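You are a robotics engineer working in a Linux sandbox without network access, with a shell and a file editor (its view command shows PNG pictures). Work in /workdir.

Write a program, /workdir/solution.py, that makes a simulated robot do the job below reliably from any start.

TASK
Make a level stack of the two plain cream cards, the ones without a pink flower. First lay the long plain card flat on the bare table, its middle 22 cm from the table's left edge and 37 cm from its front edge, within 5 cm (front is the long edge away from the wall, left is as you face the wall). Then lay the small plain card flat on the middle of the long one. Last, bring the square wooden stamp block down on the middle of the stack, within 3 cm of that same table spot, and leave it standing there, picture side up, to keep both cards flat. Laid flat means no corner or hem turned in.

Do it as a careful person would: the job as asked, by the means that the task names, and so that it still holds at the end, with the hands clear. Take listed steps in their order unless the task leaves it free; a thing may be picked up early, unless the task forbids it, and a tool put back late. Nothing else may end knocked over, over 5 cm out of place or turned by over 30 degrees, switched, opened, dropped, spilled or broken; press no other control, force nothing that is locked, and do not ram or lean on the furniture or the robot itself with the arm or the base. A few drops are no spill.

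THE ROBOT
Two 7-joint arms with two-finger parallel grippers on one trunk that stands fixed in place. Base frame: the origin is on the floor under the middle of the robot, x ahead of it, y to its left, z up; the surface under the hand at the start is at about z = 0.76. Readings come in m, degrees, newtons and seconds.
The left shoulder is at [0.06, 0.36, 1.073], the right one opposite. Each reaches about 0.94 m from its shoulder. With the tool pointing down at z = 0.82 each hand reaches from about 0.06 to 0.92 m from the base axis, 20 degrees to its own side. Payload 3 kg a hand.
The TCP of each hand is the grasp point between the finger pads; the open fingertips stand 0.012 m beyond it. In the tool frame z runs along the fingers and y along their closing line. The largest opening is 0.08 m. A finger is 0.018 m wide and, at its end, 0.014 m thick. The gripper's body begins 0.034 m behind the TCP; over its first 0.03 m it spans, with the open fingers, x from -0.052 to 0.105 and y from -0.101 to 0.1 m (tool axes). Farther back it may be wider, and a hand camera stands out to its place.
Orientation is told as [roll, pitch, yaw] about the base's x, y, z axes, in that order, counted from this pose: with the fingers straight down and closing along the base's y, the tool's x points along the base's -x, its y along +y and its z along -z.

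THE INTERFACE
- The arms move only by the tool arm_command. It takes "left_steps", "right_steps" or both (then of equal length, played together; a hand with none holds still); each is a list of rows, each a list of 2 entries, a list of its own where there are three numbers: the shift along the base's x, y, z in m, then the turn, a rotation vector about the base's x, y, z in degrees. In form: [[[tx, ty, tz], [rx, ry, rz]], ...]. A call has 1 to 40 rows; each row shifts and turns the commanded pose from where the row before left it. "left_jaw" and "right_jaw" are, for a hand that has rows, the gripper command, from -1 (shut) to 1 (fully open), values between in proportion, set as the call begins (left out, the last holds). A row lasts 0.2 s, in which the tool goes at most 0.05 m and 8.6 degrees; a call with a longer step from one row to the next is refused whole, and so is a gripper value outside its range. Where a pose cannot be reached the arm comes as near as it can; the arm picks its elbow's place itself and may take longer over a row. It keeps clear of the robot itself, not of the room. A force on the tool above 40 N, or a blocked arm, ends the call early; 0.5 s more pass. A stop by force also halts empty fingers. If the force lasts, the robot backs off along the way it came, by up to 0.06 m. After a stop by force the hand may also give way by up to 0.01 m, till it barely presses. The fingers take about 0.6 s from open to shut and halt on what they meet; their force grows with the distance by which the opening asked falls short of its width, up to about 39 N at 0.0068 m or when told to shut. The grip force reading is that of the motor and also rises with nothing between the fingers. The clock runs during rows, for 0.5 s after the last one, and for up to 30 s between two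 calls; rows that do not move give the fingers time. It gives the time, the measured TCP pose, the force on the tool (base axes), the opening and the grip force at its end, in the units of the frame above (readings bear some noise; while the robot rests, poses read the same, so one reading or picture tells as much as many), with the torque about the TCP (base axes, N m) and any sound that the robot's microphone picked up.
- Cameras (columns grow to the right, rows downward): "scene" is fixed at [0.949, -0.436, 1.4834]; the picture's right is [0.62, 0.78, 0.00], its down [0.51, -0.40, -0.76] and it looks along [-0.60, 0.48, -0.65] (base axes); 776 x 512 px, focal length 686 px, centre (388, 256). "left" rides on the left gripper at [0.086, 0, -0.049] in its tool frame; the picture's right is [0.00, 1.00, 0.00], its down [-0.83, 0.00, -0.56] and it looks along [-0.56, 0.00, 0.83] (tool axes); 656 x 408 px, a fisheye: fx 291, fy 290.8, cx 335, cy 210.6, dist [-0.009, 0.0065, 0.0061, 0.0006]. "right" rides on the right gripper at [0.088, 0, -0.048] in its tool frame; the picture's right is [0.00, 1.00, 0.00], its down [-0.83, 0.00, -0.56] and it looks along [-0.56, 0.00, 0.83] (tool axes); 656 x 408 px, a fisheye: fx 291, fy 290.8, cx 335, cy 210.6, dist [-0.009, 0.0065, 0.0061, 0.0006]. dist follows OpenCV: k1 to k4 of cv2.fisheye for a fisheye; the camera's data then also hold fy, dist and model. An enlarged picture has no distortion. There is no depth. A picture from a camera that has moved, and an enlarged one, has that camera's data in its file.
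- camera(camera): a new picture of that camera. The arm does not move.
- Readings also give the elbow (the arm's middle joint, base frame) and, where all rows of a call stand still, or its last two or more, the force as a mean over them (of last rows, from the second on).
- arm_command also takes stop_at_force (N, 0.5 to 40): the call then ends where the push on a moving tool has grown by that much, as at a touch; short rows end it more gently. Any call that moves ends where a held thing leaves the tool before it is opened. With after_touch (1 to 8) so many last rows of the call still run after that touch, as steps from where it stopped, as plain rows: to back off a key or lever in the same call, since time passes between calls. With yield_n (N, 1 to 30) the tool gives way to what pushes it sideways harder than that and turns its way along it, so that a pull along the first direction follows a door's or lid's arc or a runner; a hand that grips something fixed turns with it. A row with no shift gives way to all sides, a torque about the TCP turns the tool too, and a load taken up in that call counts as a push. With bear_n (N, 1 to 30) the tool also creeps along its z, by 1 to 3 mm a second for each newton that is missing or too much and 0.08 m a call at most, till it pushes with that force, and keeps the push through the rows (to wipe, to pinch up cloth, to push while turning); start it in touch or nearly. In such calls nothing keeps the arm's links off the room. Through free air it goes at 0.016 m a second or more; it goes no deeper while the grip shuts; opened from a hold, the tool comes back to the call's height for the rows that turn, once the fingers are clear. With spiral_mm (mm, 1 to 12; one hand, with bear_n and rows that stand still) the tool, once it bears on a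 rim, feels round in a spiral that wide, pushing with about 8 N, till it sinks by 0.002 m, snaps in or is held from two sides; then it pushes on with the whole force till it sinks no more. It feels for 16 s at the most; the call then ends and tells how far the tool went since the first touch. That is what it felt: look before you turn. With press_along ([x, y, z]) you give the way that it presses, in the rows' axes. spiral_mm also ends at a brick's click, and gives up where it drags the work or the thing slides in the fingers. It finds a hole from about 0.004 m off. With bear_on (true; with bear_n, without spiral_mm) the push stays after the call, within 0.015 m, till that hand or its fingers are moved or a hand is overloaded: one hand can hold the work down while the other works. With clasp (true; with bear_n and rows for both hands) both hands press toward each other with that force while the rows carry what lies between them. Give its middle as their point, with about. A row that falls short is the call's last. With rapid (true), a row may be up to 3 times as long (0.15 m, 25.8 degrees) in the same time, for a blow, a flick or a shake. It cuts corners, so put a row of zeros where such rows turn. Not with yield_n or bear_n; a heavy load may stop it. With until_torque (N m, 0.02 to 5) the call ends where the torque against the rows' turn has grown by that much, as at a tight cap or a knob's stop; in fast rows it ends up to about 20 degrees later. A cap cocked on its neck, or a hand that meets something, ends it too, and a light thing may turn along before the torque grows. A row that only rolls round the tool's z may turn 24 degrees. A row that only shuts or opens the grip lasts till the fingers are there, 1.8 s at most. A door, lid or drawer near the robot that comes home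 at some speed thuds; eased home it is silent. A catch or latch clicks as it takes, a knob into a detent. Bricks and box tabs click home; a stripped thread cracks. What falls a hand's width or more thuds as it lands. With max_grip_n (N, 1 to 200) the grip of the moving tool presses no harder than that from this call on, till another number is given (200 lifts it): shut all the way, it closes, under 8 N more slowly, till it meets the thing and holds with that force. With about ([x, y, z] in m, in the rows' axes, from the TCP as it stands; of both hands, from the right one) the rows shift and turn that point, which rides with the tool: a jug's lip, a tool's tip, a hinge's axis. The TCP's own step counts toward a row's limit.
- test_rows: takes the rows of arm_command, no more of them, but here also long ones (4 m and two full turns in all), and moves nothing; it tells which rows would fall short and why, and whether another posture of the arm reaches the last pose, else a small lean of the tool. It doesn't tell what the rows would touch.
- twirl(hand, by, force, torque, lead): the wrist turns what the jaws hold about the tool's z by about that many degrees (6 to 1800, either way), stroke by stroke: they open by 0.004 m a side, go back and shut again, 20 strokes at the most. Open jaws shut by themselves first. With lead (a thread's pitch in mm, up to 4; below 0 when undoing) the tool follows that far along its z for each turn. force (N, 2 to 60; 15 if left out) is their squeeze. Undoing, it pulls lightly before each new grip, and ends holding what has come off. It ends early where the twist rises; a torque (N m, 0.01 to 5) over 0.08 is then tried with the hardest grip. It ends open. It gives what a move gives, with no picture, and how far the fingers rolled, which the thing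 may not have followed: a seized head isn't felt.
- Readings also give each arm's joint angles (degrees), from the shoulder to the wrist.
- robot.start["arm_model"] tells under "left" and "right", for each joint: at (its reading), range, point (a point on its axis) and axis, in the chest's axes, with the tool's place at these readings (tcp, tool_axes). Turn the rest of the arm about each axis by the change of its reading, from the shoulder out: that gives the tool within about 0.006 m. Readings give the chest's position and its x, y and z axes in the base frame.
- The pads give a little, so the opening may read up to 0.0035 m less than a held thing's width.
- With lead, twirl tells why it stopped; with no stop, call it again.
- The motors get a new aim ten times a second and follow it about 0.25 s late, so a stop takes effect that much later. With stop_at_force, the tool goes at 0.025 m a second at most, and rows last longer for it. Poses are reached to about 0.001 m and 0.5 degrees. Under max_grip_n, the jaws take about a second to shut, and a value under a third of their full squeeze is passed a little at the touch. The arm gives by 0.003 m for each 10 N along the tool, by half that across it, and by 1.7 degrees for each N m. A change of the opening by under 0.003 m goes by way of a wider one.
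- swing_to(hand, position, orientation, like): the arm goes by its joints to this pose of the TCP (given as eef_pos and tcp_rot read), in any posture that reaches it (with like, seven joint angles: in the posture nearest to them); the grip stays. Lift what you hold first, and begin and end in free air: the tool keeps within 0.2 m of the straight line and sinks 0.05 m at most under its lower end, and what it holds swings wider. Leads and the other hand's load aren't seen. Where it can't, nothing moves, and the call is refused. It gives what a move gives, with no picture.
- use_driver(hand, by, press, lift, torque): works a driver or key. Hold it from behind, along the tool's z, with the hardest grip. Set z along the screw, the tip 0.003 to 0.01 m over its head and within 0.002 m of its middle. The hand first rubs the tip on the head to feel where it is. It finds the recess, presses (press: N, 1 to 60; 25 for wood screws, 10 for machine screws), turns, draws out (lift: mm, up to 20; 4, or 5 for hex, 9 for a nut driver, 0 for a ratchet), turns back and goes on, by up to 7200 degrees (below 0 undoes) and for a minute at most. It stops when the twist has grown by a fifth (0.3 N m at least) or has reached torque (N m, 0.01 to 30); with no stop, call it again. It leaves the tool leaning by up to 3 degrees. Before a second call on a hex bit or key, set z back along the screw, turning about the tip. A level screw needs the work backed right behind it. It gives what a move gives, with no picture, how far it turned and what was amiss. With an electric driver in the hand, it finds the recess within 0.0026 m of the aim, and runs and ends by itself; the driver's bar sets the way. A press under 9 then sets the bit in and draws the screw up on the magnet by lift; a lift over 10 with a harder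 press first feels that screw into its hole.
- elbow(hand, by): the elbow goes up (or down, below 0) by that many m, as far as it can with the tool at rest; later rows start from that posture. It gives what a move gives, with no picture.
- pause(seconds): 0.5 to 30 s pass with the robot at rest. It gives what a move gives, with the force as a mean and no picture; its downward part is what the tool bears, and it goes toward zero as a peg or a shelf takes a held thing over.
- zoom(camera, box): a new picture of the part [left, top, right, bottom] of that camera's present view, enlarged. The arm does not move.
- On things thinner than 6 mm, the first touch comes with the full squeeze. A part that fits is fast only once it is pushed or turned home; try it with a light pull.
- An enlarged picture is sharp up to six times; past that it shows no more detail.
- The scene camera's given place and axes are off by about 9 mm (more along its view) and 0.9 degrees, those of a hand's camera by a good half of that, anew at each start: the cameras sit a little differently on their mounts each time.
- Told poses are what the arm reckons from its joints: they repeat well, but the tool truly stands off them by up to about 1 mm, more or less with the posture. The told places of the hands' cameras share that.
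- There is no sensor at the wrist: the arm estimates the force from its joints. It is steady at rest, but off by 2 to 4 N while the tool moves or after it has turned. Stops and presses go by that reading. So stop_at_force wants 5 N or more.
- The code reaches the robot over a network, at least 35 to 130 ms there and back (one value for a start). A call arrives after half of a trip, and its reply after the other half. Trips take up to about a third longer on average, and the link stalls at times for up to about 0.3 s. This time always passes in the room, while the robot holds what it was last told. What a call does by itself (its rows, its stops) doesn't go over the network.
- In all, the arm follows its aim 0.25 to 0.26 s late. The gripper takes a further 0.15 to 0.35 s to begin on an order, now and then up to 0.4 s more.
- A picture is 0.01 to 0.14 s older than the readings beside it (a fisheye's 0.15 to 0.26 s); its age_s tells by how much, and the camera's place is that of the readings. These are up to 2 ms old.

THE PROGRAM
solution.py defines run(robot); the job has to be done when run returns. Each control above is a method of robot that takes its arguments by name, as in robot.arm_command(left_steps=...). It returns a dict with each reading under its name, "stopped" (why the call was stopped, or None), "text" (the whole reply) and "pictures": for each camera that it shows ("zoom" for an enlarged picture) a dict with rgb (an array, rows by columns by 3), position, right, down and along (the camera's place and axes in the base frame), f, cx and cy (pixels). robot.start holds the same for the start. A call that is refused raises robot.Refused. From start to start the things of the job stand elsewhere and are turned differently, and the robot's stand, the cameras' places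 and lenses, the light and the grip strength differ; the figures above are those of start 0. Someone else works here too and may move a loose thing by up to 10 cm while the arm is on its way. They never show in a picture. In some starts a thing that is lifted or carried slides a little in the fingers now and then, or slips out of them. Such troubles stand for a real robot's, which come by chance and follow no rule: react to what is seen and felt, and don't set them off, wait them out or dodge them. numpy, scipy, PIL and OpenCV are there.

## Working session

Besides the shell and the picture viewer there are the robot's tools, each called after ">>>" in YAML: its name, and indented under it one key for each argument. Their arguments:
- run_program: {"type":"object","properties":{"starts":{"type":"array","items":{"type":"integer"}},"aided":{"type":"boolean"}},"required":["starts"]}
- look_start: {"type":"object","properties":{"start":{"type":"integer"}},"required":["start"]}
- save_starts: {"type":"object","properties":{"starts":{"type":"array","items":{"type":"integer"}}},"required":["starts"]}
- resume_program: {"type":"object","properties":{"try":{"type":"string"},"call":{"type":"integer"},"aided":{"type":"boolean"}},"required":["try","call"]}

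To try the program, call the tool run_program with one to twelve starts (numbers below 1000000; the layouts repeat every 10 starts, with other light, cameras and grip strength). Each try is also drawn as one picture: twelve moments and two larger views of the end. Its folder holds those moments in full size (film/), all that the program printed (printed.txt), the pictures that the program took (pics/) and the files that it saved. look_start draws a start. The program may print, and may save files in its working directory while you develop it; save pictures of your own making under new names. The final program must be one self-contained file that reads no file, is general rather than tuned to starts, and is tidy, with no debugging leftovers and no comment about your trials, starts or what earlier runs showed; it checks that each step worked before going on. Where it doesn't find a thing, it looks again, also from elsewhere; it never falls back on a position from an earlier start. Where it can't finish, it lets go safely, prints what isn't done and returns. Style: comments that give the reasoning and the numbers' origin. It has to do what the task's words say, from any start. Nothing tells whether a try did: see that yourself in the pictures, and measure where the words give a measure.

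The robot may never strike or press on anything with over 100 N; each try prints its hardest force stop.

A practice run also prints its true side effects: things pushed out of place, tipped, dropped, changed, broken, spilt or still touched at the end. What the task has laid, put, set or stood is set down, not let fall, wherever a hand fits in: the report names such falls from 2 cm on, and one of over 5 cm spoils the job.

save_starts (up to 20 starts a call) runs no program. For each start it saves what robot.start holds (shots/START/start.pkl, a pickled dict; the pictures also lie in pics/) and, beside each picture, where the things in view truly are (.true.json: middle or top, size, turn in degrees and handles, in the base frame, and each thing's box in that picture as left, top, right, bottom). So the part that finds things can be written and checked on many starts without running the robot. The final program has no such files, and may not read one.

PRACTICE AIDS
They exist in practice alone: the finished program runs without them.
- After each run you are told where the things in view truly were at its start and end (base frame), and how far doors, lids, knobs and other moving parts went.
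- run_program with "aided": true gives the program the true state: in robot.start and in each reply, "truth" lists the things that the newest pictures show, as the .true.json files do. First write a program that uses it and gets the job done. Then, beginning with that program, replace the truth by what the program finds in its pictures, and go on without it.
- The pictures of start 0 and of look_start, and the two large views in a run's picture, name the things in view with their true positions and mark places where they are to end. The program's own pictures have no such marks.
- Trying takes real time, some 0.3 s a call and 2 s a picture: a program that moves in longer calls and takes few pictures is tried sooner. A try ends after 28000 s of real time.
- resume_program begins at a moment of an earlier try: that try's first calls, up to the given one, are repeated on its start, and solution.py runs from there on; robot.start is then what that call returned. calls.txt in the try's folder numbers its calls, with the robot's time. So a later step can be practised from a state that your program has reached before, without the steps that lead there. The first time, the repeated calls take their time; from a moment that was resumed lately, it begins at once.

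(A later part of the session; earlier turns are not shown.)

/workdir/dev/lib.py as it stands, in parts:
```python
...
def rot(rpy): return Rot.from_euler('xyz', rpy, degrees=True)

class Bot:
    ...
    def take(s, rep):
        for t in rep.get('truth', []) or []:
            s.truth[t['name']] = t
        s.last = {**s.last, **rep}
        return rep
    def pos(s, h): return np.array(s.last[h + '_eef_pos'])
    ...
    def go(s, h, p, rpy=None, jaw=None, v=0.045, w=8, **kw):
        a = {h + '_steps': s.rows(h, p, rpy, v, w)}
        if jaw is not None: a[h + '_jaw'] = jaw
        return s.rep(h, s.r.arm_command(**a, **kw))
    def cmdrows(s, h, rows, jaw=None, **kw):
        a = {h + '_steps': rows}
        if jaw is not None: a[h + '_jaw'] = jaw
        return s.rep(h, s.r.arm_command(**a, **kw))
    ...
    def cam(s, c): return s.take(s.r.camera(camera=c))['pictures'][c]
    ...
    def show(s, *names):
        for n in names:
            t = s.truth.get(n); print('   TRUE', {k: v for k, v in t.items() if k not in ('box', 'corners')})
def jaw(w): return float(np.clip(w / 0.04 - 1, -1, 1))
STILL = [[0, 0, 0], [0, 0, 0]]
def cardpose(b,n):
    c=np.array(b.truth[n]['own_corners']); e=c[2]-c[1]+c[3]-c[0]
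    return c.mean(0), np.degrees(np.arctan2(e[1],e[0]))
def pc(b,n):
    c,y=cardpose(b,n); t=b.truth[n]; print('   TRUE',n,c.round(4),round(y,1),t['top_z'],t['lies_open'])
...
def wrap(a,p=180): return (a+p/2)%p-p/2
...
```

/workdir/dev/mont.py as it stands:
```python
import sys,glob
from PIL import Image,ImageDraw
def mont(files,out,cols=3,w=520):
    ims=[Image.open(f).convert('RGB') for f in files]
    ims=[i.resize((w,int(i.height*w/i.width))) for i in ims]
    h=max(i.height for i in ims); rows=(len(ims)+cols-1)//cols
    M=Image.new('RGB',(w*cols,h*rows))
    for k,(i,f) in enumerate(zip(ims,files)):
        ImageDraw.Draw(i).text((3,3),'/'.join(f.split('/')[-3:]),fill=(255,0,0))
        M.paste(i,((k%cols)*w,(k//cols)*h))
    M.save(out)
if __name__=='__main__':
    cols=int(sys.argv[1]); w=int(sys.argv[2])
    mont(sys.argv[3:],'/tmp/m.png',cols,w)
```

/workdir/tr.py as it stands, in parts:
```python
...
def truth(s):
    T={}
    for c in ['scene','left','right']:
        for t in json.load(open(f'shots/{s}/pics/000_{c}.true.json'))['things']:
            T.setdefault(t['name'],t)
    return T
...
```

```bash
cd /workdir && P=runs/005_start8/pics && python3 dev/mont.py 3 600 $P/003_left.png $P/004_right.png $P/008_left.png $P/013_left.png $P/023_left.png $P/031_left.png $P/040_left.png $P/052_left.png $P/055_left.png $P/058_left.png $P/062_left.png $P/074_left.png && cat $P/003_left.json && cat shots/0/pics/000_right.true.json | head -c 5000
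```

```text
{"position": [0.2968, 0.2501, 1.0757], "right": [0.0021, 1.0, -0.0014], "down": [0.9708, -0.0017, 0.24], "along": [0.24, -0.0019, -0.9708], "f": 291.0, "cx": 335.0, "cy": 210.6, "fy": 290.8, "dist": [-0.009, 0.0065, 0.0061, 0.0006], "model": "fisheye", "age_s": 0.161}{"time_s": 0.0, "things": [{"name": "blank card", "centre": [0.37, 0.03, 0.76], "corners": [[0.479, -0.01, 0.76], [0.476, 0.078, 0.76], [0.261, 0.07, 0.76], [0.264, -0.018, 0.76]], "top_z": 0.76, "own_corners": [[0.261, 0.07, 0.76], [0.264, -0.018, 0.76], [0.479, -0.01, 0.76], [0.476, 0.078, 0.76]], "lies_open": 1.0, "box": [466, -71, 641, 155]}, {"name": "table left side", "top": [0.58, 0.18, 0.76], "size": [0.38, 0.22], "yaw": -90.0}, {"name": "paper offcut", "centre": [0.35, -0.13, 0.76], "corners": [[0.403, -0.106, 0.76], [0.304, -0.094, 0.76], [0.297, -0.154, 0.76], [0.396, -0.166, 0.76]], "top_z": 0.76, "own_corners": [[0.304, -0.094, 0.76], [0.297, -0.154, 0.76], [0.396, -0.166, 0.76], [0.403, -0.106, 0.76]], "lies_open": 1.0, "box": [389, -52, 498, 64]}, {"name": "rose rubber stamp", "centre": [0.283, -0.388, 0.771], "size": [0.048, 0.048, 0.023], "yaw": 108.0, "tilt": 0, "foot_top_z": [0.76, 0.783], "box": [121, -91, 223, -2]}, {"name": "porcelain palette", "centre": [0.679, -0.265, 0.771], "size": [0.171, 0.081, 0.016], "yaw": -55.0, "tilt": 0, "foot_top_z": [0.763, 0.779], "box": [246, 218, 376, 304]}, {"name": "stamped flower card", "centre": [0.643, -0.421, 0.763], "corners": [[0.752, -0.465, 0.763], [0.751, -0.376, 0.763], [0.535, -0.378, 0.763], [0.536, -0.467, 0.763]], "top_z": 0.763, "own_corners": [[0.535, -0.378, 0.763], [0.536, -0.467, 0.763], [0.752, -0.465, 0.763], [0.751, -0.376, 0.763]], "lies_open": 1.0, "box": [152, 169, 245, 292]}, {"name": "cutting mat", "centre": [0.701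, -0.35, 0.761], "size": [0.61, 0.457, 0.003], "yaw": -90.0, "tilt": 0, "foot_top_z": [0.76, 0.763], "box": [56, 122, 494, 337]}, {"name": "white lamp head", "centre": [0.796, 0.034, 1.188], "moves": "turns", "axis": [-0.43, 0.9, 0.0], "pivot": [0.87, 0.078, 1.185], "now": -0.0, "shut_open": [0.0, 35.0]}, {"name": "green ink pad lid", "centre": [0.762, 0.24, 0.774], "size": [0.066, 0.092, 0.011], "yaw": -94.0, "tilt": 0, "foot_top_z": [0.768, 0.779], "box": [547, 264, 590, 304]}, {"name": "green ink pad", "centre": [0.762, 0.24, 0.767], "size": [0.066, 0.092, 0.014], "yaw": -94.0, "tilt": 0, "foot_top_z": [0.76, 0.774], "box": [545, 261, 587, 298]}, {"name": "blue ink pad lid", "centre": [0.762, 0.335, 0.774], "size": [0.066, 0.092, 0.011], "yaw": -88.0, "tilt": 0, "foot_top_z": [0.768, 0.779], "box": [577, 261, 615, 297]}, {"name": "pink ink pad lid", "centre": [0.762, 0.145, 0.774], "size": [0.066, 0.092, 0.011], "yaw": -87.0, "tilt": 0, "foot_top_z": [0.768, 0.779], "box": [513, 268, 559, 310]}, {"name": "blue ink pad", "centre": [0.762, 0.335, 0.767], "size": [0.066, 0.092, 0.014], "yaw": -88.0, "tilt": 0, "foot_top_z": [0.76, 0.774], "box": [575, 259, 612, 293]}, {"name": "pink ink pad", "centre": [0.762, 0.145, 0.767], "size": [0.066, 0.092, 0.014], "yaw": -87.0, "tilt": 0, "foot_top_z": [0.76, 0.774], "box": [512, 266, 556, 305]}, {"name": "water brush head", "centre": [0.719, -0.471, 0.77], "size": [0.013, 0.013, 0.05], "yaw": -178.0, "tilt": 90, "foot_top_z": [0.762, 0.777], "box": [171, 273, 199, 283]}]}
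```

View /tmp/m.png

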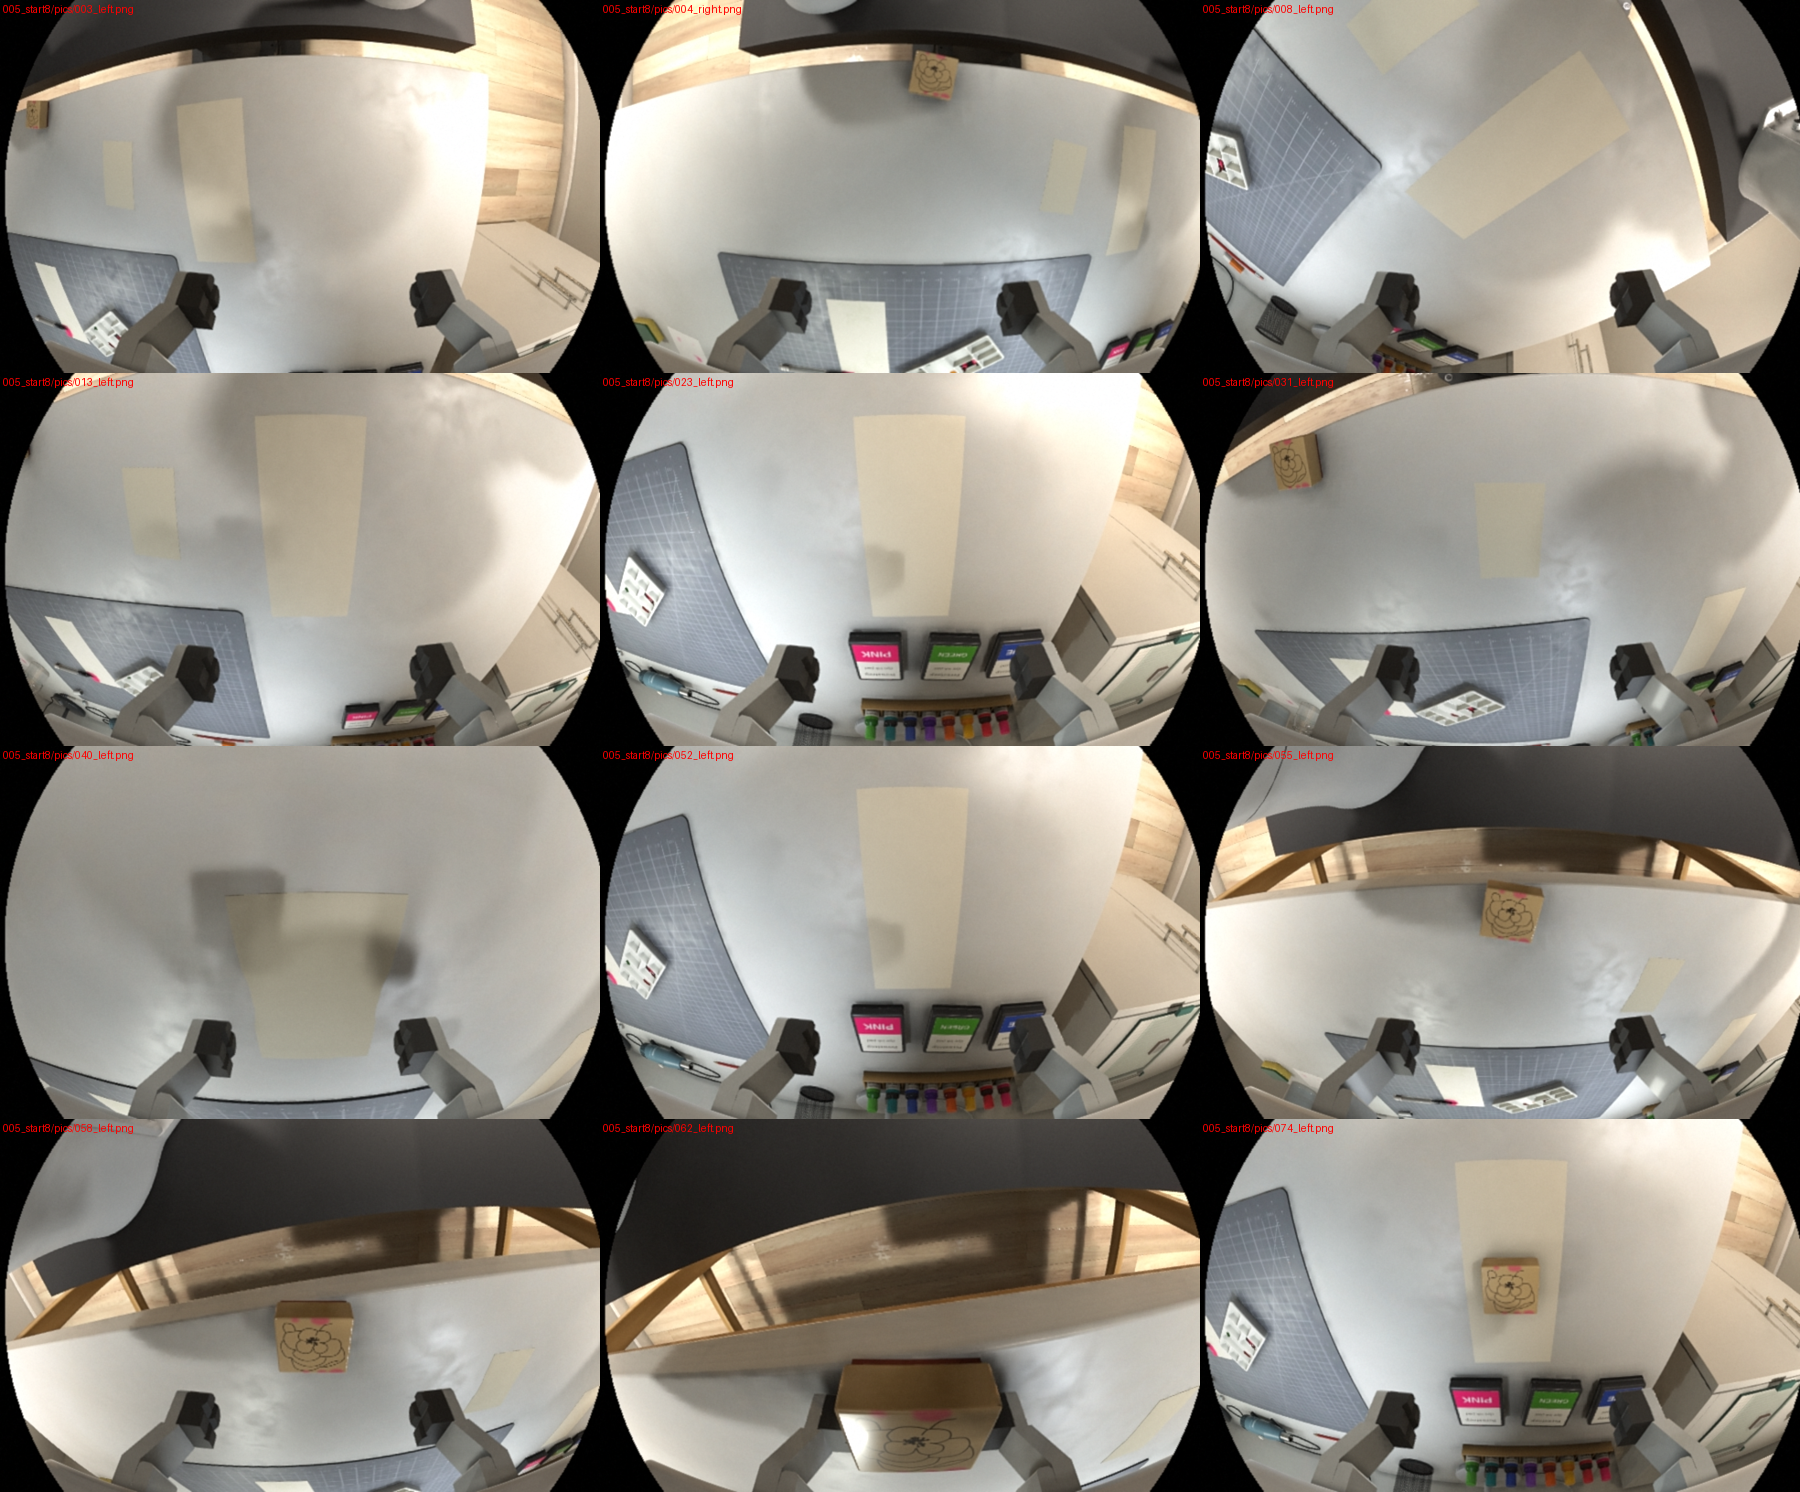

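View /workdir/start0/pics/000_scene.png

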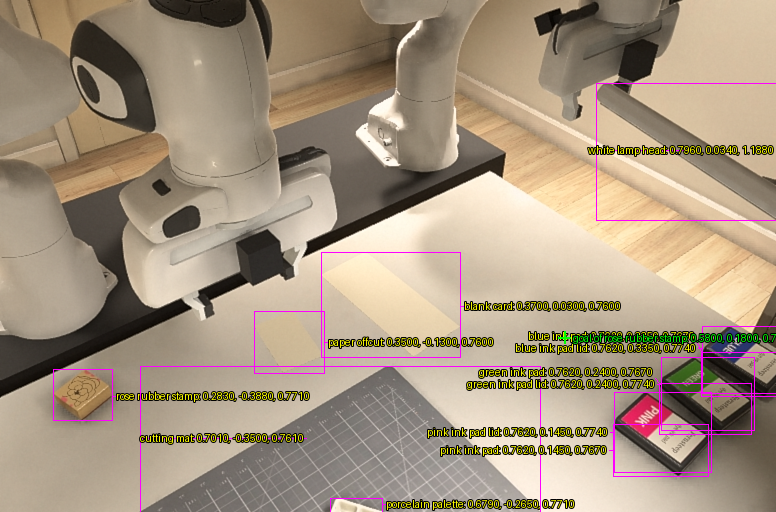

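```bash
cd /workdir && cat > dev/e12.py <<'EOF'
def run2(robot):
    b = Bot(robot)
    L,S,K='blank card','paper offcut','rose rubber stamp'
    SH={'left':np.array([.06,.36]),'right':np.array([.06,-.36])}
    PARK={'left':[0.36,0.55,1.0],'right':[0.36,-0.58,1.0]}
    meta=[]
    import pickle
    def shot(h,tag,zoom=None):
        p=b.cam(h) if zoom is None else b.take(robot.zoom(camera=h,box=zoom))['pictures']['zoom']
        meta.append(dict(tag=tag,hand=h,truth=json.loads(json.dumps(b.truth)),pos=b.pos(h).tolist(),rpy=b.last[h+'_tcp_rot'],w=b.last[h+'_width'],pic=p))
        pickle.dump(meta,open('meta.pkl','wb'))
    def close(h,c,yaw,tag,H=0.17,back=0.03,w=0.08):
        d=rot([0,0,yaw]).apply([-back,0,0])
        b.go(h,[c[0]+d[0],c[1]+d[1],0.76+H],[0,0,yaw],jaw=jaw(w)); shot(h,tag)
    def touch(h,c,yaw,w):
        b.go(h,[c[0],c[1],0.79],[0,0,yaw],jaw=jaw(w))
        b.go(h,[c[0],c[1],0.7765],[0,0,yaw],v=0.005)
        b.go(h,[c[0],c[1],0.766],None,v=0.0006,stop_at_force=5)
        return b.pos(h)[2]
    b.go('left',[0.36,0.25,1.0],[0,20,0]); b.go('right',[0.36,-0.25,1.0],[0,20,0])
    shot('left','survey'); shot('right','survey')
    g=np.array(b.truth['table left side']['top'])
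    b.go('right',PARK['right'],[0,0,0])
    h='left'; c,yaw=cardpose(b,L)
    for dy in (60,-60,0): close(h,c,yaw+dy,'long')
    c,yaw=cardpose(b,L); close(h,c,yaw,'long_low',0.04,0,0.05); c,yaw=cardpose(b,L)
    touch(h,c,yaw,0.05); b.cmdrows(h,[[[0,0,-0.0003],[0,0,0]]]*7)
    d=g-c; d[2]=0
    b.cmdrows(h,[[(d/28).tolist(),[0,0,-yaw/28]]]*28)
    b.go(h,b.pos(h)+[0,0,0.03],v=0.01); close(h,g,0,'long_done'); pc(b,L); g,yaw=cardpose(b,L)
    for attempt in range(4):
        c,ys=cardpose(b,S); ys=wrap(ys)
        close(h,c,ys,'small'); c,ys=cardpose(b,S); close(h,c,ys,'small_low',0.04,0,0.076); c,ys=cardpose(b,S)
        z=touch(h,c,ys,0.076); shot(h,'small_touch')
        r=b.cmdrows(h,[STILL]*6,jaw=jaw(0.058),max_grip_n=1); shot(h,'small_held')
        r2=b.cmdrows(h,[[[0,0,0.004],[0,0,0]]]*3); shot(h,'small_lift'); pc(b,S)
        ok=b.truth[S]['top_z']>0.767
        print('RES',ok,z,r[h+'_width'],r[h+'_finger_force'],r2[h+'_width'],r2[h+'_finger_force'],r['stopped'],r2['stopped'])
        if ok: break
        b.cmdrows(h,[STILL]*2,jaw=1,max_grip_n=200)
    r=b.go(h,[g[0],g[1],z+0.012],[0,0,yaw],v=0.02); shot(h,'small_over'); pc(b,S)
    print('RES carry',r[h+'_width'],r[h+'_finger_force'],r['stopped'],b.truth[S]['top_z'])
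    b.go(h,[g[0],g[1],z+0.0025],[0,0,yaw],v=0.003)
    b.cmdrows(h,[STILL]*5,jaw=jaw(0.075),max_grip_n=200); shot(h,'small_rel'); pc(b,S)
    b.go(h,b.pos(h)+[0,0,0.03],v=0.01); close(h,g,yaw,'stack_low',0.08,0); close(h,g,yaw,'stack'); pc(b,S); pc(b,L)
    shot(h,'stack_zoom',[235,90,435,260])
    def pick_hand(c):
        return min(SH,key=lambda k:max(np.linalg.norm(c[:2]-SH[k]),np.linalg.norm(g[:2]-SH[k])))
    c=np.array(b.truth[K]['centre']); yk=wrap(b.truth[K]['yaw'],90); new=pick_hand(c)
    if new!=h: b.go(h,PARK[h],[0,0,0])
    h=new
    close(h,c,0,'stamp'); c=np.array(b.truth[K]['centre']); yk=wrap(b.truth[K]['yaw'],90); close(h,c,yk,'stamp_low',0.06,0)
    c=np.array(b.truth[K]['centre']); yk=wrap(b.truth[K]['yaw'],90)
    b.go(h,[c[0],c[1],0.82],[0,0,yk]); b.go(h,[c[0],c[1],z+0.004],[0,0,yk],v=0.01)
    b.cmdrows(h,[STILL]*6,jaw=-1); shot(h,'stamp_held')
    b.cmdrows(h,[[[0,0,0.004],[0,0,0]]]*3)
    r=b.go(h,[g[0],g[1],z+0.016],[0,0,yaw],v=0.02); shot(h,'stamp_over')
    print('RES stamp',h,r[h+'_width'],r[h+'_finger_force'],r['stopped'])
    b.go(h,[g[0],g[1],z+0.009],None,v=0.004)
    b.go(h,[g[0],g[1],z],None,v=0.001,stop_at_force=5)
    b.cmdrows(h,[STILL]*5,jaw=1)
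    b.go(h,b.pos(h)+[0,0,0.04],v=0.01); close(h,g,yaw,'end'); pc(b,S); pc(b,L); b.show(K)
    shot(h,'end_zoom',[235,90,435,260])
EOF
cat dev/lib.py dev/e12.py > solution.py
```

```text
(no output)
```

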